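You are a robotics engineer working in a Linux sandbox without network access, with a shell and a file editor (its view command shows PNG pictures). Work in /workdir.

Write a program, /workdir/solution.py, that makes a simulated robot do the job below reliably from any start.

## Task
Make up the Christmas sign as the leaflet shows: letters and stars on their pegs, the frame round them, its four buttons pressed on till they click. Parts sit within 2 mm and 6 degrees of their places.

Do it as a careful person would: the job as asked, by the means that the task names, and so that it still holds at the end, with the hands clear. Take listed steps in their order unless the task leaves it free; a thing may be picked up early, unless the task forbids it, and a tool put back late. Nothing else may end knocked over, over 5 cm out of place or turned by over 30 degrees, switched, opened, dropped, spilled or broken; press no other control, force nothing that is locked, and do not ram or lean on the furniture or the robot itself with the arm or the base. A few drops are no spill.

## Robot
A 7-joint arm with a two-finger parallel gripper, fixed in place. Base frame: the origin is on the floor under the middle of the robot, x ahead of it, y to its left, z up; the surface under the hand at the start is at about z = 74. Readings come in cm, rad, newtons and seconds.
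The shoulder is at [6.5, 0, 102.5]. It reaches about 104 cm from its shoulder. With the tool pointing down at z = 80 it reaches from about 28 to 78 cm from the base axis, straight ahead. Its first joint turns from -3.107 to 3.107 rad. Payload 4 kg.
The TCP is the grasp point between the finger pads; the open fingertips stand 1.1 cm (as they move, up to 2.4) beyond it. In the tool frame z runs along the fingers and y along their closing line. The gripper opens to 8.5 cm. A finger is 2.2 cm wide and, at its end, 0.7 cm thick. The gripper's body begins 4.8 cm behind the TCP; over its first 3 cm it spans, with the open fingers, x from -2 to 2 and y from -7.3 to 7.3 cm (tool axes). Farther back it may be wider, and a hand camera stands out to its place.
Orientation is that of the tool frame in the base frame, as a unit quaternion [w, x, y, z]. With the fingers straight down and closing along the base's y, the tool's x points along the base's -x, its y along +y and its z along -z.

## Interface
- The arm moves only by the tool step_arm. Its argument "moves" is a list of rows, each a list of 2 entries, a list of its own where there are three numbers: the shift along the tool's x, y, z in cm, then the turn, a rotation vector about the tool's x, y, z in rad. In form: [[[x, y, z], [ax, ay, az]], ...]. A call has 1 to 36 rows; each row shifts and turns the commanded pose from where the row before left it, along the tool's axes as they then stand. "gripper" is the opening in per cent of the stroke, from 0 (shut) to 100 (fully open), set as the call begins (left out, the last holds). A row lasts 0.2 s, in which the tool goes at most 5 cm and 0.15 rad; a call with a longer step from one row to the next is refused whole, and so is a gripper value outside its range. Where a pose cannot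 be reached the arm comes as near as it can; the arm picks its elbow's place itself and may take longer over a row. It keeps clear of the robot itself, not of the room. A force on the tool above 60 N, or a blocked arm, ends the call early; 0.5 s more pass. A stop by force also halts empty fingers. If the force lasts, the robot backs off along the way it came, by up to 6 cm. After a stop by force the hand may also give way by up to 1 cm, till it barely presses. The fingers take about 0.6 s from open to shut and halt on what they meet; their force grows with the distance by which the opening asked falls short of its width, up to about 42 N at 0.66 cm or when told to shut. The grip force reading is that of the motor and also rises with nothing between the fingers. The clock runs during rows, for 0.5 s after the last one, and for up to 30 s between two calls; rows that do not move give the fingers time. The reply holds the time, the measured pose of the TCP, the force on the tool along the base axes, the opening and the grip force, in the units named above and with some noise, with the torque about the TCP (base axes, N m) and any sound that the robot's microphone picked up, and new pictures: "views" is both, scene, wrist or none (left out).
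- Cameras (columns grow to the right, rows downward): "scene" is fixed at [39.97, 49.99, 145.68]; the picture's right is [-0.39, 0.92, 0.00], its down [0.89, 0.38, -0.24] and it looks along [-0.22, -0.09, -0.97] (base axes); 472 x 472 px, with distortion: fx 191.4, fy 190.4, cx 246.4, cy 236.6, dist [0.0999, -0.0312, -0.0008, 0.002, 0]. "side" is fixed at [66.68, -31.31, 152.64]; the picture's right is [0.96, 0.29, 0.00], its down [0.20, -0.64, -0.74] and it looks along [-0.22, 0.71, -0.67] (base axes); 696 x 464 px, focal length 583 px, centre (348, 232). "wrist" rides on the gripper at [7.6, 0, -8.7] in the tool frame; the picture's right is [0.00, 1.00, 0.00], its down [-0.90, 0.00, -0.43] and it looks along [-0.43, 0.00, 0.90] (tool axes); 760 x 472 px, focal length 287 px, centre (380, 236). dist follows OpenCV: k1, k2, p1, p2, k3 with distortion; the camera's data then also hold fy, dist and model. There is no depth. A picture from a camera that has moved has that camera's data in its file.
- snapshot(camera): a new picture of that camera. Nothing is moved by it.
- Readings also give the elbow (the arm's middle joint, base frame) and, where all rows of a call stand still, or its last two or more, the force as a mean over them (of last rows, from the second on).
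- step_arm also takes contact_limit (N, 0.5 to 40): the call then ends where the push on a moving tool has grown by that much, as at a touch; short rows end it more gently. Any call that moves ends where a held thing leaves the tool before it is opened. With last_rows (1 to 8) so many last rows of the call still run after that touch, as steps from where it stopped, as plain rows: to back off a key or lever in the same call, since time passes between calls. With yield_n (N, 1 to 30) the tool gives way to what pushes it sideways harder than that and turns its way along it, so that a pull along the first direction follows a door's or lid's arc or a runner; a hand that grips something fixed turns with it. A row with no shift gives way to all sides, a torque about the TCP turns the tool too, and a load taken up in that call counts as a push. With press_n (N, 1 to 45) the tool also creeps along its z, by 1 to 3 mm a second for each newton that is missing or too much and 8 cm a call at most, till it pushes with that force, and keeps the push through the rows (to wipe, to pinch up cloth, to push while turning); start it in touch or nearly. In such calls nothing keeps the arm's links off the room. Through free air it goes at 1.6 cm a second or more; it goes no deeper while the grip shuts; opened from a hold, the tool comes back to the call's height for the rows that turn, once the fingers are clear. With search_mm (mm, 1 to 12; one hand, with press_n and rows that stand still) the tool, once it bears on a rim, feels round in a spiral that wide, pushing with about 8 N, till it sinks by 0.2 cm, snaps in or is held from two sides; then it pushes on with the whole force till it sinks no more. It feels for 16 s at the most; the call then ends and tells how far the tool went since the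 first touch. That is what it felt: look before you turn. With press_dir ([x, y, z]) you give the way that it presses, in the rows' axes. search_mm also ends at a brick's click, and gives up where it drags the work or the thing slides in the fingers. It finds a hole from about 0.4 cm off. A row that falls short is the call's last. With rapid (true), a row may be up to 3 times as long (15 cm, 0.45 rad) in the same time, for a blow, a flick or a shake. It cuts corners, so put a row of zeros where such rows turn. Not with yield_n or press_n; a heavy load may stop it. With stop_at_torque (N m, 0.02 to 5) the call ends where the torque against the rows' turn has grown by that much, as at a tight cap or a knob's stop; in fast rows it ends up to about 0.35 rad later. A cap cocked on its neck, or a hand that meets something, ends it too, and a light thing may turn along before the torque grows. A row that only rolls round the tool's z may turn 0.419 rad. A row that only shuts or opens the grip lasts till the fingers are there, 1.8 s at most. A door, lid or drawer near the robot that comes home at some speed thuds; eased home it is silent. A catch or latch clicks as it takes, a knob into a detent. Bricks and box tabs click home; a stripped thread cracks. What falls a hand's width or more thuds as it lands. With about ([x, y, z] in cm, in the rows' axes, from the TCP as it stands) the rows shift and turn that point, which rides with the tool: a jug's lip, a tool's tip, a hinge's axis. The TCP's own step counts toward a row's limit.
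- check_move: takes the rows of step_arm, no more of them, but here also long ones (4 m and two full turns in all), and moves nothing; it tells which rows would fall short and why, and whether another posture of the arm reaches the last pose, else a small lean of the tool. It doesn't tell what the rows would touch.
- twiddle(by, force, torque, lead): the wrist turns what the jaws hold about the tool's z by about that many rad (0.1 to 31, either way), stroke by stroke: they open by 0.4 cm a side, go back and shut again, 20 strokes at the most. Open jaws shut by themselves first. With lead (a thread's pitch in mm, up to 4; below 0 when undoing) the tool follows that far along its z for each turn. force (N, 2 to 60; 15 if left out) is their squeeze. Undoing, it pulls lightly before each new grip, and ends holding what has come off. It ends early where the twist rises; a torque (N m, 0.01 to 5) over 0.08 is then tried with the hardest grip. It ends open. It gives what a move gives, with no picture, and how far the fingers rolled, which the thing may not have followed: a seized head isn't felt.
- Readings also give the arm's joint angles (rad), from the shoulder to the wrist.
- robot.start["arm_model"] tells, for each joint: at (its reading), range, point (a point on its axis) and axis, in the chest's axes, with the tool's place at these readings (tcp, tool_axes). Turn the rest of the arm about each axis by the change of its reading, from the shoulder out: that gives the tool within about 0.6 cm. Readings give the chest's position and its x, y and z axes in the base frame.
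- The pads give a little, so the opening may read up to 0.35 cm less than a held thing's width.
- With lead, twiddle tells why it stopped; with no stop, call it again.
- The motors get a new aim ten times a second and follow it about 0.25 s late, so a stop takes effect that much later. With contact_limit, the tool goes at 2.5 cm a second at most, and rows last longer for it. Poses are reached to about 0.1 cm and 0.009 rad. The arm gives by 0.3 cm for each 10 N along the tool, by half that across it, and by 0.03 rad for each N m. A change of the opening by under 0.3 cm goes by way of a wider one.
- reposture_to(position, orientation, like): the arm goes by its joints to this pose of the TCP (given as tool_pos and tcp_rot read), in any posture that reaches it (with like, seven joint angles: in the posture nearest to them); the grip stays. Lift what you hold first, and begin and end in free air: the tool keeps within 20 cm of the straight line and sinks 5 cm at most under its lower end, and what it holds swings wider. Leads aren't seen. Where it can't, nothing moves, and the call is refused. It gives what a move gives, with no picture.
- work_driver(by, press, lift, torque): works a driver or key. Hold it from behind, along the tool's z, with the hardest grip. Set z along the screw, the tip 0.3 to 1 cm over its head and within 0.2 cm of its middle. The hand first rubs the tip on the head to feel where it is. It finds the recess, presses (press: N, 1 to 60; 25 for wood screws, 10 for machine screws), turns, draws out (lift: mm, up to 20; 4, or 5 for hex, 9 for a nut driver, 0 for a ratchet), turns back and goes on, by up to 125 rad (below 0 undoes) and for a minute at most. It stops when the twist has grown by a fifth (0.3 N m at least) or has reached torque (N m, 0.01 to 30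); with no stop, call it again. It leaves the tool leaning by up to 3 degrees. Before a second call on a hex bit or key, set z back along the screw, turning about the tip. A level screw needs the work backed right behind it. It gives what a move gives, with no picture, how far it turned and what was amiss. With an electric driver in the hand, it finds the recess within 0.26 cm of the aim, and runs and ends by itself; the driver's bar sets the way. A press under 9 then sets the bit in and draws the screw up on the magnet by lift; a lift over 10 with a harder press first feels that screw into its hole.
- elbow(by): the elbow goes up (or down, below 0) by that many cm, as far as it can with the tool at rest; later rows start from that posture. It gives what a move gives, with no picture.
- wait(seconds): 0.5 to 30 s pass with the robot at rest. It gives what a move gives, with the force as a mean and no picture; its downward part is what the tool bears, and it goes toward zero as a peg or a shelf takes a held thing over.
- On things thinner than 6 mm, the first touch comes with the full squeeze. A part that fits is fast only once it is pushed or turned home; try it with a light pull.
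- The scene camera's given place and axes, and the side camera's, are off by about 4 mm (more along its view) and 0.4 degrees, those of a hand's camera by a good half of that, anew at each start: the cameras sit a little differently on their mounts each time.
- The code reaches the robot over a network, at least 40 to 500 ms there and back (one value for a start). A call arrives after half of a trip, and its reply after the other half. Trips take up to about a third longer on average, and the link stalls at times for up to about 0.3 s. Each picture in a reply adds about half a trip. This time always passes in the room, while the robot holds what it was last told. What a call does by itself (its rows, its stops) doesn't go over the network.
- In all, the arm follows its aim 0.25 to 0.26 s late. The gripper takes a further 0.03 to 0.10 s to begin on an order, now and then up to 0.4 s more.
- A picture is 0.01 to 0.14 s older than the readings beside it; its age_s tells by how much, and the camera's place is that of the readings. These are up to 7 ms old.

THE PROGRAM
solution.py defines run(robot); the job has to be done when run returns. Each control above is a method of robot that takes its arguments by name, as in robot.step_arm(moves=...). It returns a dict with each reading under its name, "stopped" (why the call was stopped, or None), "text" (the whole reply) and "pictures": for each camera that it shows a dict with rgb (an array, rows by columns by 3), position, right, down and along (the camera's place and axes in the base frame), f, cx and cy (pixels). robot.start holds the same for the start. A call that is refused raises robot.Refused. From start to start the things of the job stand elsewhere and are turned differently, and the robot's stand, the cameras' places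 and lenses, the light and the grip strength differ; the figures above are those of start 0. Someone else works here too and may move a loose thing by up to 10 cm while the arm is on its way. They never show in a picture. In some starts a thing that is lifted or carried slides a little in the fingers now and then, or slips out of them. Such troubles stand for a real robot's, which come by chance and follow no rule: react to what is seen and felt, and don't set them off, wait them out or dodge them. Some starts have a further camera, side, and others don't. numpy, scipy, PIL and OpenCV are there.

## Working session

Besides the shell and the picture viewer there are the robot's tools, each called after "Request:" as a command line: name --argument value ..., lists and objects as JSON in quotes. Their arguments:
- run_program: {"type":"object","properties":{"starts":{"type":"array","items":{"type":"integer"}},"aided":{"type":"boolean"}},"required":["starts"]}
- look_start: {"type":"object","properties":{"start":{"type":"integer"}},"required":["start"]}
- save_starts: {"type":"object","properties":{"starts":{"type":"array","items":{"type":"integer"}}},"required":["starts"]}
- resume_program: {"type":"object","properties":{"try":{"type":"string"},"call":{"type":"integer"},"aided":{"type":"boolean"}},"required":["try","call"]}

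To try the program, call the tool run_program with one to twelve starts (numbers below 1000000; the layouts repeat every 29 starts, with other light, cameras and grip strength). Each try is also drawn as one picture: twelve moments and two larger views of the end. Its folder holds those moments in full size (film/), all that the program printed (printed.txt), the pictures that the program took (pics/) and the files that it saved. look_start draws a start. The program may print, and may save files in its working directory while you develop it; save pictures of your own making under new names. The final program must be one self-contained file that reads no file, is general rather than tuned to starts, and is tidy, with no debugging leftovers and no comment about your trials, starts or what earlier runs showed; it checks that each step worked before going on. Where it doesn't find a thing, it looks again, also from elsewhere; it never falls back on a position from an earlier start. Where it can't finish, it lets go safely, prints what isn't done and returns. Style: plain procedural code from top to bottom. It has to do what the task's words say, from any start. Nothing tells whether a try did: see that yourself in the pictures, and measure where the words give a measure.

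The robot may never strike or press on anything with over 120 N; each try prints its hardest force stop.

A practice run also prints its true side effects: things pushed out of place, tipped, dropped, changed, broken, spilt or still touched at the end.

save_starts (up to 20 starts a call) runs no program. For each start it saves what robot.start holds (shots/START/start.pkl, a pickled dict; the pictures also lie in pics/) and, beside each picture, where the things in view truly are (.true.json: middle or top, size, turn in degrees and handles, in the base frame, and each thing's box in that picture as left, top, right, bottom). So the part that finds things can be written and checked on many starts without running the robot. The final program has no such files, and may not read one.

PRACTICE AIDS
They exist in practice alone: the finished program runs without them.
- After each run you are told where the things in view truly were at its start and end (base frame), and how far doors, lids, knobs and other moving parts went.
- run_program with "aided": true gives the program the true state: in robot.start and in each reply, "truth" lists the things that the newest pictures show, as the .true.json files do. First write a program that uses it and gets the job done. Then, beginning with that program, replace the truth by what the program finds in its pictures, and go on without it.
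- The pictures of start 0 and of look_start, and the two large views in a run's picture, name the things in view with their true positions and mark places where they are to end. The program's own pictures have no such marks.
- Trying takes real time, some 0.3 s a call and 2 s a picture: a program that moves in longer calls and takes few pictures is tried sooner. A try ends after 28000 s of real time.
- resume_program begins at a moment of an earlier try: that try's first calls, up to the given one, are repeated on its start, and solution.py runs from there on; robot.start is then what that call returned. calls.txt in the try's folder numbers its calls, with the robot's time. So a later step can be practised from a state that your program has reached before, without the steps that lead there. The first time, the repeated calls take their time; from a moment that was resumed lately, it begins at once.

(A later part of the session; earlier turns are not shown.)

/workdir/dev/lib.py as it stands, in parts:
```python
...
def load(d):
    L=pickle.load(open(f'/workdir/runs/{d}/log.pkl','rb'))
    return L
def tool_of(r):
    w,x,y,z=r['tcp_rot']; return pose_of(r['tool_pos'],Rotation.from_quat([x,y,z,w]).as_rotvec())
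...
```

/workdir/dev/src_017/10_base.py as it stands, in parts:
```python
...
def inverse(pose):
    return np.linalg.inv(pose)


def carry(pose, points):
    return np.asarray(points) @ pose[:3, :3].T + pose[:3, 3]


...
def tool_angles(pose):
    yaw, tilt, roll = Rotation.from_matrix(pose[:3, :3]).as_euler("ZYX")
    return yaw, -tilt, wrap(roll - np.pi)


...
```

```bash
cd /workdir; cat src/60_survey.py; cat runs/018_start42/printed.txt; cat runs/018_start43/printed.txt; ls runs/018_start42
```

```text
# ---------------------------------------------------------------- looking round

# The camera's height, and the hand's spin and tilt.
CALIBRATION_VIEWS = ((22, -1.57, 0.4), (19, -1.57, -0.15), (20, 0, 0.1), (19, 1.57, -0.15), (22, 1.57, 0.4))


def look_at_board(job, spot):
    """Looks for the board from close above a spot, and notes where it lies."""
    for height, back in ((31, 5), (34, -4)):
        view = look_from(job, look_pose(spot - back * heading(azimuth_of(spot)), height))
        fitted = find_board(job, view, spot, 16)
        if fitted is not None:
            job.board = laid_flat(job, fitted.pose)
            print('   board', job.board[:3, 3].round(2), np.degrees(yaw_of(job.board)).round(1))  #DBG
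            return True
    return False


def locate_board(job):
    """Finds the board where it was last seen, or else by looking all round from high up."""
    if job.board is not None and look_at_board(job, job.board[:3, 3]):
        return
    azimuth = azimuth_of(job.tool[:3, 3])
    for turn in (0.0, -0.8, 0.8, 1.6, -1.6, -2.4, 2.4, 0.0):
        if abs(azimuth + turn) < 2.6:
            view = look_from(job, look_pose(SHOULDER + 50 * heading(azimuth + turn), 44))
            guess = find_gingham(job, view, view.camera[:3, 3], 45)
            if guess is not None and look_at_board(job, guess[:3, 3]):
                return
    raise Trouble("the board is nowhere to be seen")


def adjust_mount(job, sightings):
    """The camera's mount and the board's pose that best explain all sightings, and the pixels left over."""
    def model(x):
        return job.mount @ pose_of(x[:3], x[3:6] / 20), job.board @ flat_pose(*x[6:9], x[9] / 20)

    def gaps(x):
        mount, board = model(x)
        for view, _ in sightings:
            view.camera = view.tool @ mount
        return np.concatenate([edge_gaps(view, board, edges) for view, edges in sightings])

    rough = least_squares(gaps, np.zeros(10), loss="soft_l1")
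    result = least_squares(gaps, rough.x, loss="cauchy", f_scale=0.5)
    print('   calibration', result.x.round(3), [round(float(np.median(np.abs(edge_gaps(v, model(result.x)[1], e)))), 2) for v, e in sightings])  #DBG
    mount, board = model(result.x)
    return mount, board, max(np.median(np.abs(edge_gaps(view, board, edges))) for view, edges in sightings)


def calibrate(job):
    """Finds how the camera really sits on the hand, and the table's height, from five views of the gingham."""
    for _ in range(4):
        locate_board(job)
        azimuth, sightings = azimuth_of(job.board[:3, 3]), []
        for height, spin, tilt in CALIBRATION_VIEWS:
            spot = job.board[:3, 3] - 4 * heading(azimuth) + 12 * (0.4 - tilt) * heading(azimuth + spin)
            view = look_from(job, look_pose(spot, height, spin, tilt))
            fitted = fit_board(job, view, job.board, (12, 6, 3, 2), loose=10)
            if fitted is None:
                break
            sightings.append((view, fitted.edges))
        else:
            mount, board, left_over = adjust_mount(job, sightings)
            if left_over < 0.6:
                job.mount, job.board, job.table = mount, board, board[2, 3]
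                return
    raise Trouble("the camera could not be calibrated")


def survey_spots(job):
    """Where to look for parts: behind, beside and before the board, and then farther out."""
    middle, across, away = job.board[:3, 3], job.board[:3, 0], job.board[:3, 1]
    away = away * np.sign(away @ (middle - SHOULDER))
    offsets = [(0, 8), (26, 8), (26, -13), (0, -15), (-26, -13), (-26, 8),
               (-40, 18), (-48, -8), (-12, -26), (12, -26), (48, -8), (40, 18), (13, 0), (-13, 0)]
    return [middle + x * across + y * away for x, y in offsets]


def note_parts(job, view, kinds):
    """Adds to the known loose parts those of these kinds that the picture shows."""
    for kind, colour in kinds:
        part = SimpleNamespace(kind=kind, colour=colour, shape=SHAPES[kind], fresh=False)
        for match, pose in find_parts(job, view, part):
            rating = match - 0.001 * np.linalg.norm(pose[:3, 3] - view.camera[:3, 3])
            rivals = [known for known in job.loose if known.colour == colour
                      and overlap(part.shape, pose, known.shape, known.pose)]
            if all(known.rating < rating for known in rivals):
                job.loose = [known for known in job.loose if not any(known is rival for rival in rivals)]
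                job.loose.append(SimpleNamespace(**vars(part), pose=pose, rating=rating))


def missing_kinds(job):
    open_places = [place for place in job.places if not place.filled]
    kinds = [(place.kind, place.colour) for place in open_places]
    return sorted({kind for kind, place in zip(kinds, open_places) if len(parts_for(job, place)) < kinds.count(kind)})


def survey(job):
    """Finds the leaflet, the loose parts, and where other things stand on the table."""
    steps = np.arange(-55.0, 55.0, 0.4)
    job.clutter = job.board[:3, 3] + np.array(list(product(steps, steps, [0.0])))
    kinds = missing_kinds(job)
    for count, spot in enumerate(survey_spots(job)):
        if count >= 6 and not missing_kinds(job) and job.leaflet is not None:
            break
        view = look_from(job, look_pose(spot, 40))
        if job.leaflet is None:
            job.leaflet = find_leaflet(job, view)
        note_parts(job, view, kinds if count < 6 else missing_kinds(job))
        note_clutter(job, view)
    for shape, pose in things_about(job):
        margin = 1.7 if shape.radius > 5 else 1.0
        job.clutter = job.clutter[outline_distance(shape, carry(inverse(pose), job.clutter)) > margin]
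    job.spots = [part.pose for part in job.loose]
    print('survey', count, 'missing', missing_kinds(job), 'loose', len(job.loose), 'leaflet', job.leaflet is not None, 'clutter', len(job.clutter))  #DBG


def close_views(job, spot, radius):
    """Two pictures of a spot from different sides."""
    views = []
    for spin in sorted((-0.9, 0.9), key=lambda spin: abs(spin - spin_of(job.aim))):
        poses = [look_pose(spot + (0.2 - tilt) * height * heading(azimuth_of(spot) + spin), height, spin, tilt)
                 for height in np.arange(21 + radius, 43, 3.0) for tilt in (0.45, 0.2, 0.0)]
        best = min(poses, key=lambda pose: 5 * max(2.5 - room_on(job, [pose]), 0) + flip_risk(pose))
        views.append(look_from(job, best))
    return views


def look_closely(job, place, spot):
    """Looks for a further part for this place round a spot, and notes it."""
    DEV['tag'] = 'search'  #DBG
    views = close_views(job, spot, place.shape.radius)
    if outline_distance(SHAPES["board"], carry(inverse(job.board), spot)) < 5:
        check_board(job, views)
    part = find_stray(job, views, place, spot, 14)
    if part is not None: print('   found', DEV['n'], part.shape.righting is not None and part.shape.height, part.pose[:3, 3].round(2), round(slope_of(part.pose), 2), round(part.rating, 2))  #DBG
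    if part is not None: DEV.setdefault('fits', []).extend([(DEV['n'], part.shape, part.pose, 0), (DEV['n'] - 1, part.shape, part.pose, 0)])  #DBG
    seat = job.board @ place.pose
    if part is None or part.rating < 0.6:
        if min(face_colour(view, place, seat) for view in views) > 0.8:
            part = sighting(place, place.shape, seat)
        else:
            part = find_lump(job, views, place) if place.kind == "button" else None
            if part is not None: print('   lump', DEV['n'], part.pose[:3, 3].round(2))  #DBG
    if part is not None:
        job.loose.append(part)
    return part is not None


def check_board(job, views):
    """Corrects the board's pose by these pictures, or finds it anew if it has been moved."""
    fits = [fitted for fitted in (fit_board(job, view, job.board) for view in views) if fitted is not None]
    if fits:
        job.board = laid_flat(job, max(fits, key=lambda fitted: fitted.edges.good.sum()).pose)
    else:
        locate_board(job)


def search_for(job, place, near):
    """Looks for a part that isn't where it was: first round a spot or on the board, then all over the table."""
    middle = job.board[:3, 3] if near is None else near
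    if look_closely(job, place, middle):
        return
    for spot in sorted(survey_spots(job), key=lambda spot: np.linalg.norm(spot - middle)):
        view = look_from(job, look_pose(spot, 40))
        part = find_stray(job, [view], place, view.camera[:3, 3], 30)
        if part is not None and look_closely(job, place, part.pose[:3, 3]):
            return


yellow star: the part missed its pegs
red button: the part doesn't sit in its place
red button: the part doesn't sit in its place
red button: the part slipped out of the fingers
red button: the part doesn't sit in its place
red button: it lay too near other things for a grip
red button: it lay too near other things for a grip
red button: it lay too near other things for a grip
red button: it lay too near other things for a grip
red button: it lay too near other things for a grip
red button: it lay too near other things for a grip
red button: it lay too near other things for a grip
red button: it lay too near other things for a grip
red button: it lay too near other things for a grip
red button: no such part is in sight and within reach
red button: no such part is in sight and within reach
The red button could not be mounted.
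Not done: red button, red button, red button
red button: the part doesn't sit in its place
red button: the part doesn't sit in its place
red button: the part lies otherwise than it seemed
red button: a finger met something beside the part
red button: the part isn't where it was
red button: the part lies otherwise than it seemed
red button: the part lies otherwise than it seemed
The sign is made up.
calls.txt
film
film.png
pics
printed.txt
solution.py
```

```bash
cd /workdir; ls dev | tr '\n' ' '; cat dev/lib.py; cat dev/btn.py; cat dev/pics.py; cat dev/logtail.py; cat build.sh; cat dev/log.sh; cat dev/ed.py; df -h /workdir | tail -1; nproc
```

```text
btn.py cal.py cal2.py calls.py collect.py droptail.py e30.py e31.py e32.py e33.py e34.py e35.py e36.py e37.py e38.py e39.py ed.py g2.py g3.py g4.py geo.py joints.py lib.py log.sh logtail.py margins.py motion.py pics.py show.py sliptail.py solution_018.py src_017 t1.py t10.py t11.py t12.py t13.py t14.py t15.py t16.py t17.py t18.py t19.py t2.py t20.py t3.py t4.py t5.py t6.py t7.py t8.py t9.py tiptail.py track.py truth.py import glob, pickle, time, sys
DEV={'n':0}
for _f in sorted(glob.glob('/workdir/src/*.py')): exec(compile(open(_f).read(),_f,'exec'))
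np.set_printoptions(precision=3,suppress=True,linewidth=200)
def load(d):
    L=pickle.load(open(f'/workdir/runs/{d}/log.pkl','rb'))
    return L
def tool_of(r):
    w,x,y,z=r['tcp_rot']; return pose_of(r['tool_pos'],Rotation.from_quat([x,y,z,w]).as_rotvec())
def rgb(r): return cv2.imdecode(r['wrist']['png'],1)
def view_of(r,mount=None):
    p=dict(r['wrist']); p['rgb']=rgb(r)
    return make_view(p,tool_of(r),nominal_mount() if mount is None else mount,r['opening'])
def sheet(ims,cols,path='/tmp/a.png',scale=1.0,labels=None):
    ims=[cv2.resize(np.ascontiguousarray(i[...,::-1]),None,fx=scale,fy=scale,interpolation=cv2.INTER_AREA if scale<1 else cv2.INTER_CUBIC) for i in ims]
    if labels is not None:
        for i,l in zip(ims,labels): cv2.putText(i,str(l),(4,20),0,0.7,(0,255,255),2)
    while len(ims)%cols: ims.append(ims[0]*0)
    cv2.imwrite(path,np.vstack([np.hstack(ims[i:i+cols]) for i in range(0,len(ims),cols)]))
import re,glob,numpy as np,sys
rows=[]
for f in sorted(glob.glob('/workdir/runs/'+(sys.argv[1] if len(sys.argv)>1 else '01[345]')+'_*/dbg.txt')):
    kind=None; lines=open(f).read().split('\n')
    for k,l in enumerate(lines):
        w=l.split(); num=lambda s:[float(x) for x in re.findall(r'-?\d+\.\d*(?:e-?\d+)?',s)]
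        if ' cost ' in l: kind=w[1]; tilt=num(l.split('grip')[1])[4]; first=True
        if w[:2]==['in','hand'] and kind=='button':
            n=num(l); nxt=[x for x in lines[k+1:k+9] if x.split()[:1] in (['poke'],['insert'],['in'],['put'])][:2]
            rows.append((tilt,f[14:17]+f[23:25],w[2],first,n,' '.join(re.sub(r'\s+',' ',x)[:44] for x in nxt))); first=False
print(len(rows))
A=np.array([r[4] for r in rows if r[3]]); T=np.array([r[0] for r in rows if r[3]])
for t in sorted(set(T)): print(t,(T==t).sum(),'match',np.percentile(A[T==t,0],[0,50]).round(2),'d',np.median(A[T==t,1:4],0).round(2),'free',np.median(A[T==t,7]),np.median(A[T==t,8:14],0).round(2),'swing max',np.hypot(A[T==t,11],A[T==t,12]).max().round(2))
for r in rows:
    n=r[4]
    if n[7]>n[0]+0.1: print(r[0],r[1],r[2],n[0],n[1:4],n[7],n[8:11],np.round(n[11:13],2),r[5])
import sys,cv2,numpy as np,json
d=sys.argv[1]; ids=sys.argv[2].split(','); x0,x1,y0,y1=map(int,sys.argv[3].split(',')); sc=float(sys.argv[4]); ims=[]
for i in ids:
    im=cv2.resize(cv2.imread(f'/workdir/runs/{d}/pics/{int(i):03d}_wrist.png')[y0:y1,x0:x1],None,fx=sc,fy=sc,interpolation=cv2.INTER_CUBIC if sc>1 else cv2.INTER_AREA)
    cv2.putText(im,i,(4,22),0,0.8,(0,255,255),2); ims.append(im)
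c=max(1,min(len(ims),1540//ims[0].shape[1]))
while len(ims)%c: ims.append(ims[0]*0)
cv2.imwrite('/tmp/a.png',np.vstack([np.hstack(ims[i:i+c]) for i in range(0,len(ims),c)]))


DEV = {}
_run = run
def run(robot):
    import pickle, time, traceback
    log = []
    def keep(name, kw, r):
        d = {k: v for k, v in r.items() if k != 'pictures'}
        if 'wrist' in r.get('pictures', {}):
            p = dict(r['pictures']['wrist']); p['png'] = cv2.imencode('.png', p.pop('rgb'))[1]; d['wrist'] = p
        d['call'] = (name, kw); d['tag'] = DEV.get('tag'); log.append(d); DEV['n'] = len(log) - 1
    class Wrap:
        start = robot.start; Refused = robot.Refused
        def __getattr__(self, name):
            def f(**kw):
                r = getattr(robot, name)(**kw)
                if name != 'check_move': keep(name, kw, r)
                return r
            return f
    keep('start', {}, robot.start)
    t0 = time.time()
    import sys
    out = sys.stdout; sys.stdout = open('dbg.txt', 'w', buffering=1)
    try:
        _run(Wrap())
    except Exception:
        traceback.print_exc(limit=-4, file=sys.stdout)
    finally:
        pickle.dump(log, open('log.pkl', 'wb'))
        if 'job' in DEV: DEV['job'] = {k: v for k, v in vars(DEV['job']).items() if k not in ('robot', 'reply')}
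        pickle.dump(DEV, open('dev.pkl', 'wb'))
        sys.stdout.close(); sys.stdout = out
        print(open('dbg.txt').read().strip().split('\n')[-1][:150])
        print('real', round(time.time() - t0), 'cpu', round(time.process_time()))
DEV = {}
#!/bin/bash
cd /workdir
if [ "$1" = final ]; then cat src/*.py | grep -v '#DBG' > solution.py; else cat src/*.py dev/logtail.py > solution.py; fi
python3 -c "import ast;ast.parse(open('solution.py').read())"; wc -l solution.py
#!/bin/bash
# the unusual lines of a run's prints
for r in "$@"; do echo "== $r"
python3 - /workdir/runs/$r/dbg.txt <<'P'
import sys,re
head=None; final=False
lines=open(sys.argv[1]).read().split('\n')
for k,l in enumerate(lines):
    l=l.rstrip(); w=l.split(); num=lambda: [float(x) for x in re.findall(r'-?\d+\.?\d*',l)]
    if not w: continue
    if ' cost ' in l: head=l
    if ' cost ' in l and num()[1]<4: continue
    if w[0] in('settle','elbow','grip','calibration','board','leg') or (w[0]=='final' and min(num()[1::2])>0.8) or (w[0]=='way' and num()[2]==0) or (w[0]=='ledge' and num()[5]<1.5): continue
    if w[0]=='survey' and '[]' in l and 'True' in l: continue
    if w[0]=='pregrasp' and num()[1]>0.7 and num()[2]<0.3: continue
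    if w[0]=='in' and max(num()[1],num()[8])>0.55 and num()[8]<num()[1]+0.25 and max(map(abs,num()[2:5]))<0.2: continue
    if w[0]=='insert' and w[1]=='True' and abs(num()[2])<0.2 and max(map(abs,num()[3:6]))<6: continue
    if w[0]=='poke' and num()[6]<3: continue
    if w[0]=='far' and w[2]=='at' and abs(num()[0])<1.5: continue
    if w[0]=='far' and w[2]!='at' and num()[0]<0.6: continue
    if w[0]=='verify' and num()[1]>0.6 and abs(num()[4])<0.25: continue
    if w[0]=='heard' and w[2:]==['snap']: continue
    if w[0]=='click' and w[1]=="'snap'" and num()[2]<12: continue
    if head and head!=l: print(head[:90])
    head=None
    print(l[:135])
P
done
def sub(path,*pairs):
    path='/workdir/src/'+path; s=open(path).read()
    for a,b in zip(pairs[::2],pairs[1::2]):
        assert a in s,(path,a); s=s.replace(a,b)
    open(path,'w').write(s)
def cut(path,a,b,new):
    path='/workdir/src/'+path; s=open(path).read(); i=s.index(a); j=s.index(b,i) if b else len(s)
    open(path,'w').write(s[:i]+new+s[j:])
/dev/vda        252G  3.0G   79G   4% /
2
```

```bash
cd /workdir; sed -n 255,290p runs/018_start42/calls.txt | cut -c1-220; cat runs/018_start42/pics/269_wrist.json 2>/dev/null | head -50; ls runs/018_start42/pics | sed -n 100,130p | tr '\n' ' '
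```

```text
255 648.4 s step_arm
256 652.9 s step_arm
257 655.9 s step_arm
258 660.3 s step_arm
259 666.1 s step_arm
260 671.1 s step_arm
261 675.0 s elbow
262 678.9 s step_arm
263 683.3 s step_arm
264 689.1 s step_arm
265 693.4 s step_arm
266 696.4 s step_arm
267 701.4 s step_arm
268 706.4 s step_arm
269 708.3 s elbow
270 712.1 s step_arm
271 717.4 s step_arm
272 722.5 s step_arm
273 724.6 s elbow
274 728.9 s step_arm
275 738.8 s step_arm
276 740.6 s step_arm
277 741.9 s step_arm
278 743.8 s step_arm
279 745.2 s step_arm
280 746.5 s step_arm
281 751.7 s step_arm
282 753.2 s step_arm
283 757.2 s step_arm
284 762.1 s step_arm
285 763.5 s step_arm
286 764.8 s step_arm
287 766.0 s step_arm
288 767.3 s step_arm
289 768.5 s step_arm
290 770.2 s step_arm
{"position": [74.86, 43.35, 93.49], "right": [0.3975, -0.9176, -0.0008], "down": [-0.9154, -0.3967, 0.0692], "along": [-0.0638, -0.0268, -0.9976], "f": 286.9, "cx": 380.0, "cy": 236.0, "age_s": 0.023}194_wrist.png 195_wrist.json 195_wrist.png 201_wrist.json 201_wrist.png 202_wrist.json 202_wrist.png 214_wrist.json 214_wrist.png 215_wrist.json 215_wrist.png 220_wrist.json 220_wrist.png 221_wrist.json 221_wrist.png 233_wrist.json 233_wrist.png 234_wrist.json 234_wrist.png 241_wrist.json 241_wrist.png 243_wrist.json 243_wrist.png 255_wrist.json 255_wrist.png 256_wrist.json 256_wrist.png 261_wrist.json 261_wrist.png 266_wrist.json 266_wrist.png 
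```

```bash
cd /workdir; ./build.sh
```

```text
1924 solution.py
```

Request:
run_program --starts '[42,43]' --aided true

```text
start 42: the program ran to its end; ended at 1840 s after 586 calls; force stops 0; side effects: none; picture: runs/019_start42/film.png
truly, at the start (base frame, cm): gingham peg board middle [56.2, 44.6, 75.9], turned -43.0 degrees; thick red h middle [66.8, 21.0, 74.6], turned -40.0 degrees; thick red o middle [36.4, 65.3, 74.6], turned -84.0 degrees; thick green h middle [30.2, 59.7, 74.6], turned -64.0 degrees; thick green o middle [60.5, 15.4, 74.6], turned -44.0 degrees; thick white h middle [39.0, 74.2, 74.6], turned -37.0 degrees; thick white o middle [74.6, 26.9, 74.6], turned 28.0 degrees; thick star middle [32.5, 76.9, 74.6], turned -50.0 degrees; thick star middle [83.3, 38.9, 74.6], turned -14.0 degrees; long frame strip middle [42.4, 30.4, 74.6], turned -45.0 degrees; short frame strip middle [37.1, 52.6, 74.6], turned 58.0 degrees; long frame strip middle [47.5, 34.0, 74.6], turned -46.0 degrees; short frame strip middle [68.5, 31.4, 74.6], turned 40.0 degrees; corner button middle [20.0, 53.1, 74.7], turned -156.0 degrees; corner button middle [41.4, 26.3, 74.7], turned 52.0 degrees; corner button middle [27.6, 40.0, 74.7], turned 31.0 degrees
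truly, at the end (base frame, cm): gingham peg board middle [56.5, 44.7, 75.9], turned -43.0 degrees; thick red h middle [52.7, 53.1, 76.4], turned 137.0 degrees; thick red o middle [56.4, 49.6, 76.4], turned 137.0 degrees; thick green h middle [61.5, 44.9, 76.4], turned 137.0 degrees; thick green o middle [65.2, 41.6, 76.4], turned 137.0 degrees; thick white h middle [52.2, 43.7, 76.4], turned -43.0 degrees; thick white o middle [55.9, 40.3, 76.4], turned -43.0 degrees; thick star middle [47.9, 47.8, 76.4], turned -115.0 degrees; thick star middle [60.7, 36.0, 76.4], turned -114.0 degrees; long frame strip middle [50.7, 38.3, 76.4], turned -43.0 degrees; short frame strip middle [46.9, 53.5, 76.4], turned 47.0 degrees; long frame strip middle [62.3, 51.0, 76.4], turned -43.0 degrees; short frame strip middle [66.1, 35.8, 76.4], turned 48.0 degrees; corner button middle [73.9, 46.8, 74.8], turned -168.0 degrees; corner button middle [70.4, 51.4, 74.8], turned 109.0 degrees; corner button middle [52.7, 59.8, 77.8], turned -85.0 degrees
Not done: red button, red button, red button
real 2668 cpu 208

start 43: the program ran to its end; ended at 597 s after 252 calls; force stops 0; side effects: none; picture: runs/019_start43/film.png
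truly, at the start (base frame, cm): gingham peg board middle [56.5, 35.9, 75.9], turned -43.0 degrees; thick red h middle [67.4, 14.0, 74.6], turned -146.0 degrees; thick red o middle [22.3, 41.3, 74.6], turned -64.0 degrees; thick green h middle [29.1, 50.9, 74.6], turned -170.0 degrees; thick green o middle [62.6, 8.8, 74.6], turned -35.0 degrees; thick white h middle [47.8, 56.0, 74.6], turned -144.0 degrees; thick white o middle [75.7, 22.9, 74.6], turned -55.0 degrees; thick star middle [39.3, 60.4, 74.6], turned 73.0 degrees; thick star middle [83.6, 25.9, 74.6], turned 170.0 degrees; long frame strip middle [43.8, 22.7, 74.6], turned -42.0 degrees; short frame strip middle [36.3, 47.9, 74.6], turned 46.0 degrees; long frame strip middle [45.8, 26.7, 74.6], turned -45.0 degrees; short frame strip middle [69.1, 24.3, 74.6], turned 45.0 degrees; corner button middle [51.7, 69.8, 74.7], turned 177.0 degrees; corner button middle [45.3, 14.7, 74.7], turned -30.0 degrees; corner button middle [44.2, 50.7, 74.7], turned 96.0 degrees
truly, at the end (base frame, cm): gingham peg board middle [56.5, 35.8, 75.9], turned -44.0 degrees; thick red h middle [52.8, 44.2, 76.4], turned 136.0 degrees; thick red o middle [56.5, 40.8, 76.4], turned 137.0 degrees; thick green h middle [61.5, 36.0, 76.4], turned 136.0 degrees; thick green o middle [65.2, 32.6, 76.4], turned 136.0 degrees; thick white h middle [52.2, 34.9, 76.4], turned 136.0 degrees; thick white o middle [55.8, 31.5, 76.4], turned -44.0 degrees; thick star middle [47.6, 39.4, 76.4], turned 28.0 degrees; thick star middle [60.3, 27.0, 76.4], turned 172.0 degrees; long frame strip middle [50.6, 29.5, 76.4], turned -44.0 degrees; short frame strip middle [47.0, 44.8, 76.4], turned 46.0 degrees; long frame strip middle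 [62.4, 42.0, 76.4], turned 136.0 degrees; short frame strip middle [66.0, 26.8, 76.4], turned 46.0 degrees; corner button middle [41.1, 38.6, 77.8], turned 126.0 degrees; corner button middle [71.9, 33.0, 77.8], turned 97.0 degrees; corner button middle [52.9, 51.0, 77.8], turned -32.0 degrees
The sign is made up.
real 1103 cpu 48
```

```bash
cd /workdir; awk '/red button t/{p=1} p' runs/019_start42/dbg.txt | grep -v -e settle -e elbow | cut -c1-150 | head -110
```

```text
red button t 480.9 cost 1.1 0.0 grip [0.6 0.2 3. ] [ 0.39 -0.3   0.  ] [ 0.5  1.2 -0.3  0.6  0.2  1.4  0.2]
   pregrasp 197 0.98 [0.086 0.015]
   grip 1.57 1.6 43.8 [-0.2 -0.  -0.1] [0.08  0.004]
   in hand 202 0.45 [ 0.02  0.02 -0.01] [-0.     0.    -0.007] | free 0.7 [-0.07 -0.03 -0.04] [-0.04   0.089  0.133]
   board fit 39 40 marks 3 3
   board off [ 0.137 -0.103 -0.018] [ 0.     -0.0002  0.0008]
   in hand 203 0.7 [ 0.    0.01 -0.  ] [-0.    -0.     0.008] | free 0.8 [-0.07 -0.   -0.06] [-0.005  0.012  0.011]
   board fit 34 34 marks 2 2
   board off [ 0.007  0.001 -0.02 ] [ 0.0002 -0.0002 -0.0019]
   poke 206 [-0.01  0.05  0.04] [-0.3  0.4  0.5] [0.02 0.   0.  ]
   insert True [-0.02  0.02 -0.01] [-0.6  2.8  1.9] [0.08 0.04 0.01] 1.57
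   heard 212 snap
   click 'snap' [-4.2 -2.3 11.3]
   resync 214 0.66 0.012
   resync 215 0.52 0.006
   verify 215 0.92 [ 0.01  0.01 -0.02] [ 0.001 -0.008 -0.001]
red button t 523.9 cost 1.5 0.0 grip [-0.3 -0.3  3. ] [0.79 0.24 0.  ] [ 0.9  1.3  0.1  0.3 -0.3  1.4 -2.1]
   pregrasp 216 1.0 [0.015 0.038]
   grip 1.56 1.6 43.8 [ 0.  -0.1  0.2] [0.077 0.005]
   in hand 221 0.45 [-0.    0.02 -0.01] [-0.     0.    -0.003] | free 0.78 [-0.3  -0.25 -0.67] [-0.08   0.083 -0.024]
   board fit 4 7 marks 0 0
   no board 221
   board fit 175 175 marks 12 12
   board [56.47 44.54 74.05] -43.2
   in hand 224 0.79 [-0.01 -0.01  0.  ] [-0.    -0.     0.003] | free 0.79 [-0.01 -0.01 -0.04] [ 0.013 -0.016  0.015]
   board fit 6 7 marks 0 0
   no board 224
   poke 227 [0.04 0.01 0.05] [-0.1 -0.3 -0.4] [-0.03  0.03 -0.01]
   insert True [-0.05 -0.02  0.17] [-0.6 -0.6  2.6] [0.01 0.05 0.01] 1.56
   click '' [-1.4 -1.3 11.2]
   resync 235 0.71 0.014
   verify 236 0.0 [-0.  0.  0.] [0. 0. 0.]
   board fit 119 119 marks 6 6
   board fit 133 133 marks 8 8
   verify 238 0.0 [0. 0. 0.] [0. 0. 0.]
red button: the part doesn't sit in its place
   board fit 130 130 marks 8 8
   board fit 119 119 marks 6 6
   board fit 108 108 marks 8 8
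   board fit 89 89 marks 5 5
   board fit 158 159 marks 8 8
   board fit 157 157 marks 8 8
   board fit 126 127 marks 8 8
   board fit 102 102 marks 6 6
   found 263 1.6 [73.6  42.93 74.51] 0.2 0.51
   board fit 148 148 marks 7 7
   board fit 107 107 marks 6 6
   board fit 115 115 marks 6 6
   board fit 148 148 marks 7 7
red button t 736.5 cost 1.6 0.0 grip [ 0.2 -0.5  3. ] [1.96 0.24 0.  ] [ 1.5  0.7  0.1  0.9 -0.1  1.2  0. ]
   pregrasp 272 0.92 [0.15  0.001]
   grip 1.54 1.6 44.1 [-0.1  0.   0.1] [0.079 0.006]
   in hand 277 0.55 [ 0.    0.02 -0.01] [-0.    -0.     0.003] | free 0.72 [ 0.23 -0.58 -0.46] [-0.526 -0.224  0.022]
   board fit 4 6 marks 0 0
   no board 277
   board fit 180 180 marks 12 12
   board [56.46 44.5  74.05] -43.1
   in hand 280 0.57 [ 0.01 -0.02  0.01] [-0.001 -0.    -0.001] | free 0.68 [ 0.02 -0.06  0.13] [-0.075 -0.023 -0.004]
   board fit 5 5 marks 0 0
   no board 280
   way 281 3 0 3.92
   in hand 283 0.55 [-0.03  0.02  0.  ] [-0.     0.     0.002] | free 0.75 [ 0.   -0.06  0.29] [-0.059 -0.018  0.015]
   board fit 111 113 marks 7 8
   board off [-0.001 -0.002  0.026] [-0.0003  0.0007  0.001 ]
   poke 285 [ 0.12 -0.1   0.22] [-0.2 -1.4  3.2] [0.04 0.01 0.04]
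   insert True [-0.01 -0.02  0.13] [ 0.1 -1.6  4.5] [ 0.04 -0.03 -0.02] 1.54
   click '' [-2.3 -4.5 15. ]
   resync 293 1.0 0.014
   resync 294 0.72 0.005
   verify 294 0.52 [-0.12  0.1  -0.06] [0.006 0.011 0.001]
   board fit 138 138 marks 8 8
   board fit 117 117 marks 6 6
   verify 297 0.49 [ 0.12 -0.08  0.21] [ 0.087  0.041 -0.001]
red button: the part doesn't sit in its place
   board fit 114 114 marks 6 6
   board fit 125 125 marks 8 8
   found 300 False [71.97 42.04 77.5 ] 0.27 0.62
red button t 823.5 cost 6.1 0.1 grip [-0.  -0.7  3. ] [1.57 0.48 0.  ] [ 0.1  1.1 -0.6  0.9  0.2  1.   1. ]
   pregrasp 302 0.68 [0.075 0.037]
   grip 1.53 1.6 43.2 [-0.2 -0.1  0. ] [0.154 0.007]
   in hand 307 0.35 [ 0.08 -0.02 -0.  ] [-0.001  0.     0.006] | free 0.8 [-0.02 -0.15 -1.44] [ 0.042 -0.012 -0.134]
   board fit 73 75 marks 4 4
   board off [ 0.009 -0.001  0.011] [-0.0004  0.0001  0.0012]
   in hand 308 0.82 [-0.02  0.01 -0.01] [-0.    -0.    -0.007] | free 0.9 [-0.02 -0.07 -0.47] [ 0.037 -0.008 -0.034]
   board fit 43 43 marks 1 1
   board off [-0.025  0.019  0.015] [ 0.0001  0.0003 -0.0002]
   poke 310 [0.04 0.01 0.01] [-0.3 -0.2 -0.2] [ 0.04 -0.03 -0.02]
   insert True [-0.04 -0.05  0.01] [-0.1  0.   0. ] [-0.05  0.   -0.04] 1.53
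   click '' [-0.7  1.1  4.6]
   verify 319 0.0 [-0.  0.  0.] [0. 0. 0.]
   board fit 114 114 marks 6 6
   board fit 127 127 marks 8 8
   verify 322 0.0 [0. 0. 0.] [0. 0. 0.]
red button: the part doesn't sit in its place
   board fit 136 136 marks 8 8
   board fit 116 116 marks 6 6
   found 325 False [74.63 43.47 75.74] 0.15 0.5
   board fit 134 134 marks 8 8
   board fit 89 89 marks 6 6
   board fit 157 157 marks 8 8
   board fit 148 148 marks 7 7
   lump 334 [71.66 43.64 77.05]
red button t 925.7 cost 6.7 3.0 grip [-0.3 -0.6  2.9] [1.18 0.36 0.  ] [ 0.2  1.1 -0.9  1.2  0.5  0.9  0.8]
   pregrasp 336 0.0 [0. 0.]
red button: the part lies otherwise than it seemed
red button t 933.6 cost 1.5 0.0 grip [-0.  -0.5  3. ] [1.57 0.24 0.  ] [ 0.5  1.1 -0.   0.6 -0.2  1.1  0.8]
   pregrasp 338 0.92 [0.058 0.515]
   grip 1.62 1.6 43.6 [ 0.1  0.1 -0.1] [0.133 0.009]
   in hand 343 0.44 [ 0.01  0.04 -0.01] [-0.    -0.     0.009] | free 0.9 [-0.03 -0.37 -0.76] [-0.083  0.004  0.005]
   board fit 25 25 marks 0 0
```

```bash
cd /workdir/dev; cat > t21.py <<'E'
from lib import *
run=sys.argv[1]; L=load(run); D=pickle.load(open(f'/workdir/runs/{run}/dev.pkl','rb'))
job=D['job']; print(job['table'], job['board'][:3,3])
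ids=[int(x) for x in sys.argv[2].split(',')]
for i in ids:
    r=L[i]; T=tool_of(r)
    bs=[t for t in (r.get('truth') or []) if 'button' in str(t.get('name'))]
    if i==ids[0]: print(bs[:1])
    fit=[f[2] for f in D['fits'] if f[0]==i]
    print(i,r['tag'],'tool',T[:3,3].round(2),np.round(tool_angles(T),2),'fit',[f[:3,3]+0.75*f[:3,2] for f in fit])
    for b in bs:
        m=np.array(b['middle'])
        if np.linalg.norm(m-T[:3,3])<9: print('     truth',m,'in tool',carry(inverse(T),m).round(2), b.get('size'), [carry(inverse(T),f[:3,3]+0.75*f[:3,2]).round(2) for f in fit])
E
python3 t21.py 019_start42 197,202,203,215,216,221,224,236,272,277,280,283,294,302,307,308
```

```text
74.05049983582934 [56.484 44.677 74.05 ]
[{'name': 'corner button', 'centre': [20.0, 53.1, 74.7], 'size': [1.6, 1.6, 1.5], 'yaw': -156.0, 'tilt': 0, 'foot_top_z': [74.0, 75.5]}]
197 pregrasp tool [28.03 40.42 80.53] [ 0.74 -0.3  -0.  ] fit [array([27.644, 40.073, 74.8  ])]Traceback (most recent call last):
  File "/workdir/dev/t21.py", line 12, in <module>
    m=np.array(b['middle'])
               ~^^^^^^^^^^
KeyError: 'middle'
```

```bash
cd /workdir/dev; sed -i "s/b\['middle'\]/b['centre']/; s/b.get('size')/b['tilt'], b['foot_top_z']/" t21.py; python3 t21.py 019_start42 197,202,203,215,216,221,224,236,272,277,280,283,294,302,307,308; cat show.py
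```

```text
74.05049983582934 [56.484 44.677 74.05 ]
[{'name': 'corner button', 'centre': [20.0, 53.1, 74.7], 'size': [1.6, 1.6, 1.5], 'yaw': -156.0, 'tilt': 0, 'foot_top_z': [74.0, 75.5]}]
197 pregrasp tool [28.03 40.42 80.53] [ 0.74 -0.3  -0.  ] fit [array([27.644, 40.073, 74.8  ])]
     truth [27.6 40.  74.7] in tool [1.13 0.02 5.75] 0 [74.0, 75.5] [array([ 1.18, -0.01,  5.63])]
202 hover tool [52.85 59.38 81.83] [-1.14 -0.3   0.  ] fit [array([52.61 , 59.931, 79.635])]
     truth [52.6 59.9 79.6] in tool [0.11 0.02 2.3 ] 0 [78.9, 80.4] [array([ 0.07, -0.  ,  2.28])]
203 hover tool [52.75 59.31 81.87] [-1.27 -0.21  0.01] fit [array([52.659, 59.754, 79.569])]
     truth [52.6 59.7 79.6] in tool [0.06 0.05 2.31] 5 [78.8, 80.5] [array([ 0.03, -0.02,  2.35])]
215 verify tool [52.82 59.32 82.25] [-1.28 -0.19  0.01] fit [array([52.783, 59.734, 77.779])]
     truth [52.8 59.7 77.8] in tool [ 0.49 -0.03  4.44] 0 [77.0, 78.5] [array([ 0.46, -0.02,  4.47])]
216 pregrasp tool [58.49 21.08 80.29] [0.49 0.24 0.  ] fit [array([58.798, 21.335, 74.8  ])]
221 hover tool [71.47 41.83 81.6 ] [ 0.04  0.24 -0.  ] fit [array([71.698, 41.865, 78.7  ])]
224 hover tool [71.47 41.85 82.36] [ 0.06  0.36 -0.01] fit [array([72.017, 41.902, 79.505])]
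236 verify tool [71.36 41.89 83.07] [0.06 0.36 0.  ] fit [array([71.904, 41.852, 77.8  ])]
272 pregrasp tool [41.23 26.03 80.37] [ 1.57  0.25 -0.  ] fit [array([41.377, 26.319, 74.8  ])]
     truth [41.4 26.3 74.7] in tool [-1.11  0.16  5.57] 0 [74.0, 75.5] [array([-1.07,  0.14,  5.47])]
277 hover tool [71.35 42.01 81.76] [0.03 0.24 0.  ] fit [array([71.633, 42.039, 78.975])]
     truth [71.8 42.  79.5] in tool [-0.1   0.03  2.3 ] 0 [78.8, 80.3] [array([-0.39, -0.01,  2.77])]
280 hover tool [70.3  41.84 81.72] [-0.    0.81  0.03] fit [array([72.042, 41.912, 79.662])]
     truth [71.9 41.9 80.1] in tool [-0.07 -0.01  2.28] 32 [78.9, 81.3] [array([-0.29, -0.01,  2.68])]
283 hover tool [72.06 40.06 81.56] [1.59 0.89 0.  ] fit [array([71.996, 41.944, 79.933])]
     truth [72.  41.8 80.1] in tool [-0.04 -0.03  2.27] 37 [78.8, 81.3] [array([-0.07, -0.03,  2.49])]
294 verify tool [71.77 40.1  81.53] [ 1.58  0.95 -0.01] fit [array([71.879, 41.979, 77.738])]
     truth [72.  41.8 78.2] in tool [-1.73  0.23  3.32] 26 [77.0, 79.3] [array([-2.  ,  0.11,  3.73])]
302 pregrasp tool [71.86 40.64 83.47] [1.27 0.74 0.07] fit [array([71.897, 41.867, 78.225])]
     truth [72.  41.8 78.2] in tool [-2.72  0.13  4.66] 26 [77.0, 79.3] [array([-2.68,  0.02,  4.67])]
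307 hover tool [71.7  41.47 81.9 ] [ 1.22  0.48 -0.01] fit [array([71.859, 41.952, 78.071])]
     truth [71.9 42.2 79.4] in tool [-0.49 -0.07  2.56] 11 [78.4, 80.3] [array([-1.33, -0.03,  3.63])]
308 hover tool [71.74 41.83 83.24] [0.56 0.44 0.02] fit [array([71.979, 42.116, 79.388])]
     truth [72.2 42.2 80.7] in tool [-0.55 -0.03  2.55] 9 [79.8, 81.6] [array([-1.32, -0.05,  3.64])]
from lib import *
d=sys.argv[1]; L=load(d); D=pickle.load(open(f'/workdir/runs/{d}/dev.pkl','rb')); ims=[]; ids=[int(a) for a in sys.argv[2].split(',')]
mount=D['job']['mount']
crop=[int(a) for a in sys.argv[3].split(',')] if len(sys.argv)>3 else [0,760,0,472]
sc=float(sys.argv[4]) if len(sys.argv)>4 else 0.66
ids=[next(k for k in range(i,len(L)) if "wrist" in L[k]) for i in ids]
for i in ids:
    v=view_of(L[i],mount); im=cv2.resize(v.rgb.astype(np.uint8),None,fx=sc,fy=sc,interpolation=cv2.INTER_CUBIC if sc>1 else cv2.INTER_AREA)
    for n,kind,pose,_ in D.get('fits',[]):
        if n==i:
            e=seen_edges((SHAPES[kind] if isinstance(kind,str) else kind),'red',carry(inverse(pose),v.camera[:3,3]))[0]
            for u in (project(v,carry(pose,e))+0.5)*sc: cv2.circle(im,(int(u[0]),int(u[1])),0,(0,255,255),-1)
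    ims.append(im[int(crop[2]*sc):int(crop[3]*sc),int(crop[0]*sc):int(crop[1]*sc)])
sheet(ims,max(1,min(len(ims),1540//ims[0].shape[1])),labels=ids)
```

```bash
cd /workdir/dev; python3 show.py 019_start42 202,203,221,224,277,280,283,307 320,440,200,320 3.2
```

```text
(no output)
```

View /tmp/a.png

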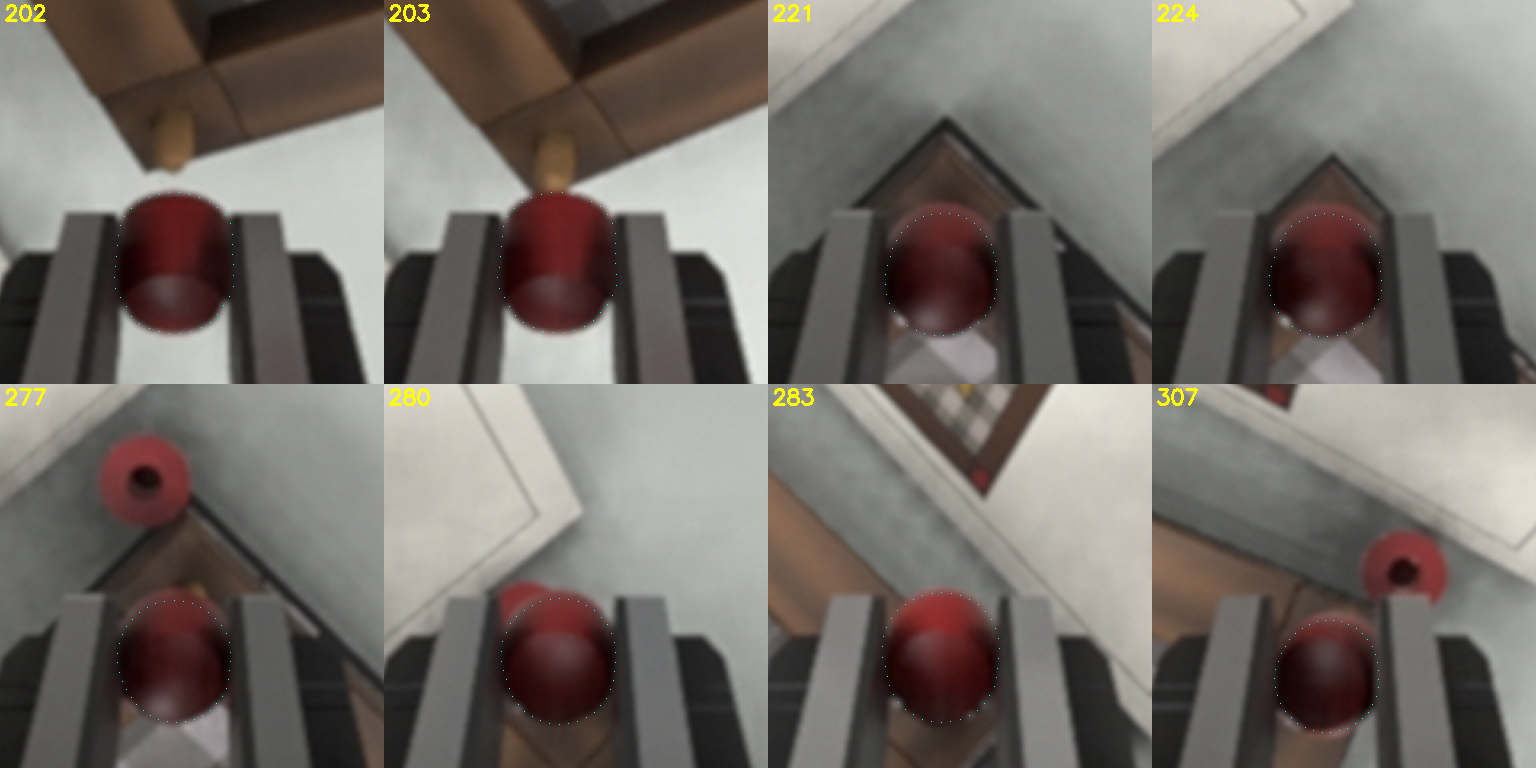

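```bash
cd /workdir; ls runs | tr '\n' ' '; echo; grep -c "click '" runs/*/dbg.txt | awk -F: '{s+=$2} END {print s}'; for f in runs/01[0-6]*/dbg.txt; do grep -B3 -A4 "click ''" $f | grep -v -e settle -e resync -e 'board fit' | cut -c1-110 | sed "s|^|${f:5:11} |"; done | head -70
```

```text
003_start0 004_start2 005_start2 006_start10 006_start24 006_start5 007_start2 008_start0 008_start12 008_start15 008_start20 009_start1 009_start12 009_start13 009_start15 009_start24 009_start3 009_start5 009_start7 010_start12 010_start3 010_start5 010_start7 011_start3 012_start7 013_start11 013_start14 013_start16 013_start17 013_start18 013_start19 013_start4 013_start6 013_start8 013_start9 014_start21 014_start22 014_start23 014_start24 014_start25 014_start26 014_start27 014_start28 015_start21 015_start23 015_start26 015_start27 016_start26 017_start29 017_start30 017_start31 017_start32 017_start34 017_start36 018_start39 018_start41 018_start42 018_start43 018_start44 018_start49 019_start42 019_start43 
114
014_start22    poke 290 [ 0.04 -0.08 -0.01] [-0.  -0.2 -0. ] [-0.01 -0.01 -0.01]
014_start22    insert True [-0.03  0.05 -0.01] [1.1 0.  0.4] [ 0.01 -0.03 -0.02] 1.58
014_start22    click '' [ 1.2 -0.6  5.6]
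014_start22    heard 297 snap
014_start22    verify 299 0.68 [-0.02  0.1  -1.11] [-0.033 -0.006 -0.   ]
014_start22 red button t 837.2 cost 2.6 grip [0.6 0.  2.9] [ 0.  -0.3  0. ] [ 0.2  0.9 -0.2  1.4 -0.8  0.6  1.7]
016_start26    poke 164 [-0.02  0.05  0.06] [-0.   0.   0.2] [0.02 0.03 0.01]
016_start26    insert True [-0.04 -0.    0.16] [-1.   0.5  2.8] [ 0.03 -0.05 -0.01] 1.58
016_start26    click '' [-6.4 -3.1 19.4]
016_start26    verify 173 0.92 [0.02 0.01 0.11] [-0.024 -0.002  0.   ]
016_start26    heard 176 snap
```

```bash
cd /workdir/dev; cat > t22.py <<'E'
import re,glob,numpy as np,sys
for f in sorted(glob.glob('/workdir/runs/01[0-69]_*/dbg.txt')):
    kind=None; lines=open(f).read().split('\n')
    for k,l in enumerate(lines):
        w=l.split(); num=lambda s:[float(x) for x in re.findall(r'-?\d+\.\d*(?:e-?\d+)?',s)]
        if ' cost ' in l: kind=w[1]; ang=num(l.split('grip')[1])[3:5]; touched=False
        if w[:1]==['poke']: touched=True
        if w[:2]==['in','hand'] and kind!='button' and not touched:
            n=num(l)
            if len(n)==14 and n[7]>n[0]+0.1 and n[7]>0.7 and np.linalg.norm(n[8:11])>0.15:
                c,s=np.cos(ang[0]),np.sin(ang[0]); x,y,z=n[8:11]
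                print(f[14:25],kind,w[2],'tilt',ang[1],n[0],n[7],'along',round(c*x+s*y,2),'across',round(-s*x+c*y,2),'z',z,np.round(n[11:14],2))
E
python3 t22.py | head -60
```

```text
013_start16 O 103 tilt -0.0 0.3 0.82 along -0.11 across 0.01 z 0.43 [-0.    0.01 -0.  ]
014_start21 O 74 tilt -0.0 0.55 0.96 along -0.1 across 0.01 z 0.35 [-0.   -0.02 -0.  ]
014_start22 O 61 tilt -0.0 0.73 0.96 along -0.11 across 0.0 z 0.26 [ 0.    0.01 -0.  ]
014_start22 star 126 tilt 0.48 0.35 0.81 along -0.22 across 0.01 z -0.16 [-0.04  0.13  0.01]
014_start23 H 56 tilt -0.0 0.61 0.97 along 0.01 across -0.01 z -0.19 [-0.   -0.07  0.  ]
014_start23 O 113 tilt -0.0 0.47 0.78 along -0.07 across -0.01 z 0.39 [ 0.   -0.02 -0.  ]
014_start24 H 49 tilt -0.0 0.45 0.84 along -0.05 across 0.0 z -0.2 [0.   0.09 0.  ]
014_start25 O 119 tilt -0.0 0.53 0.92 along -0.12 across 0.01 z 0.38 [-0.   -0.02 -0.  ]
014_start25 H 146 tilt -0.0 0.68 0.85 along -0.12 across -0.0 z 0.11 [ 0.02 -0.04 -0.01]
014_start26 H 38 tilt -0.0 0.24 1.0 along -0.1 across -0.01 z -0.88 [-0.01  0.16  0.02]
014_start26 O 92 tilt -0.0 0.77 0.93 along -0.2 across 0.0 z 0.28 [ 0.    0.01 -0.  ]
014_start27 H 26 tilt -0.0 0.17 0.9 along -0.13 across -0.01 z -1.35 [-0.   -0.28 -0.01]
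014_start27 O 39 tilt -0.0 0.77 0.98 along -0.05 across -0.01 z 0.29 [-0.    0.01  0.  ]
014_start27 O 75 tilt 0.12 0.64 0.96 along -0.17 across -0.0 z 0.36 [0. 0. 0.]
015_start27 O 37 tilt -0.0 0.36 0.94 along -0.13 across 0.0 z 0.42 [-0.    0.01  0.  ]
016_start26 H 1270 tilt -0.0 0.34 0.95 along -0.19 across -0.02 z -1.25 [ 0.01  0.35 -0.  ]
019_start42 O 35 tilt -0.0 0.66 0.77 along -0.12 across 0.02 z -0.18 [-0.    0.02 -0.  ]
```

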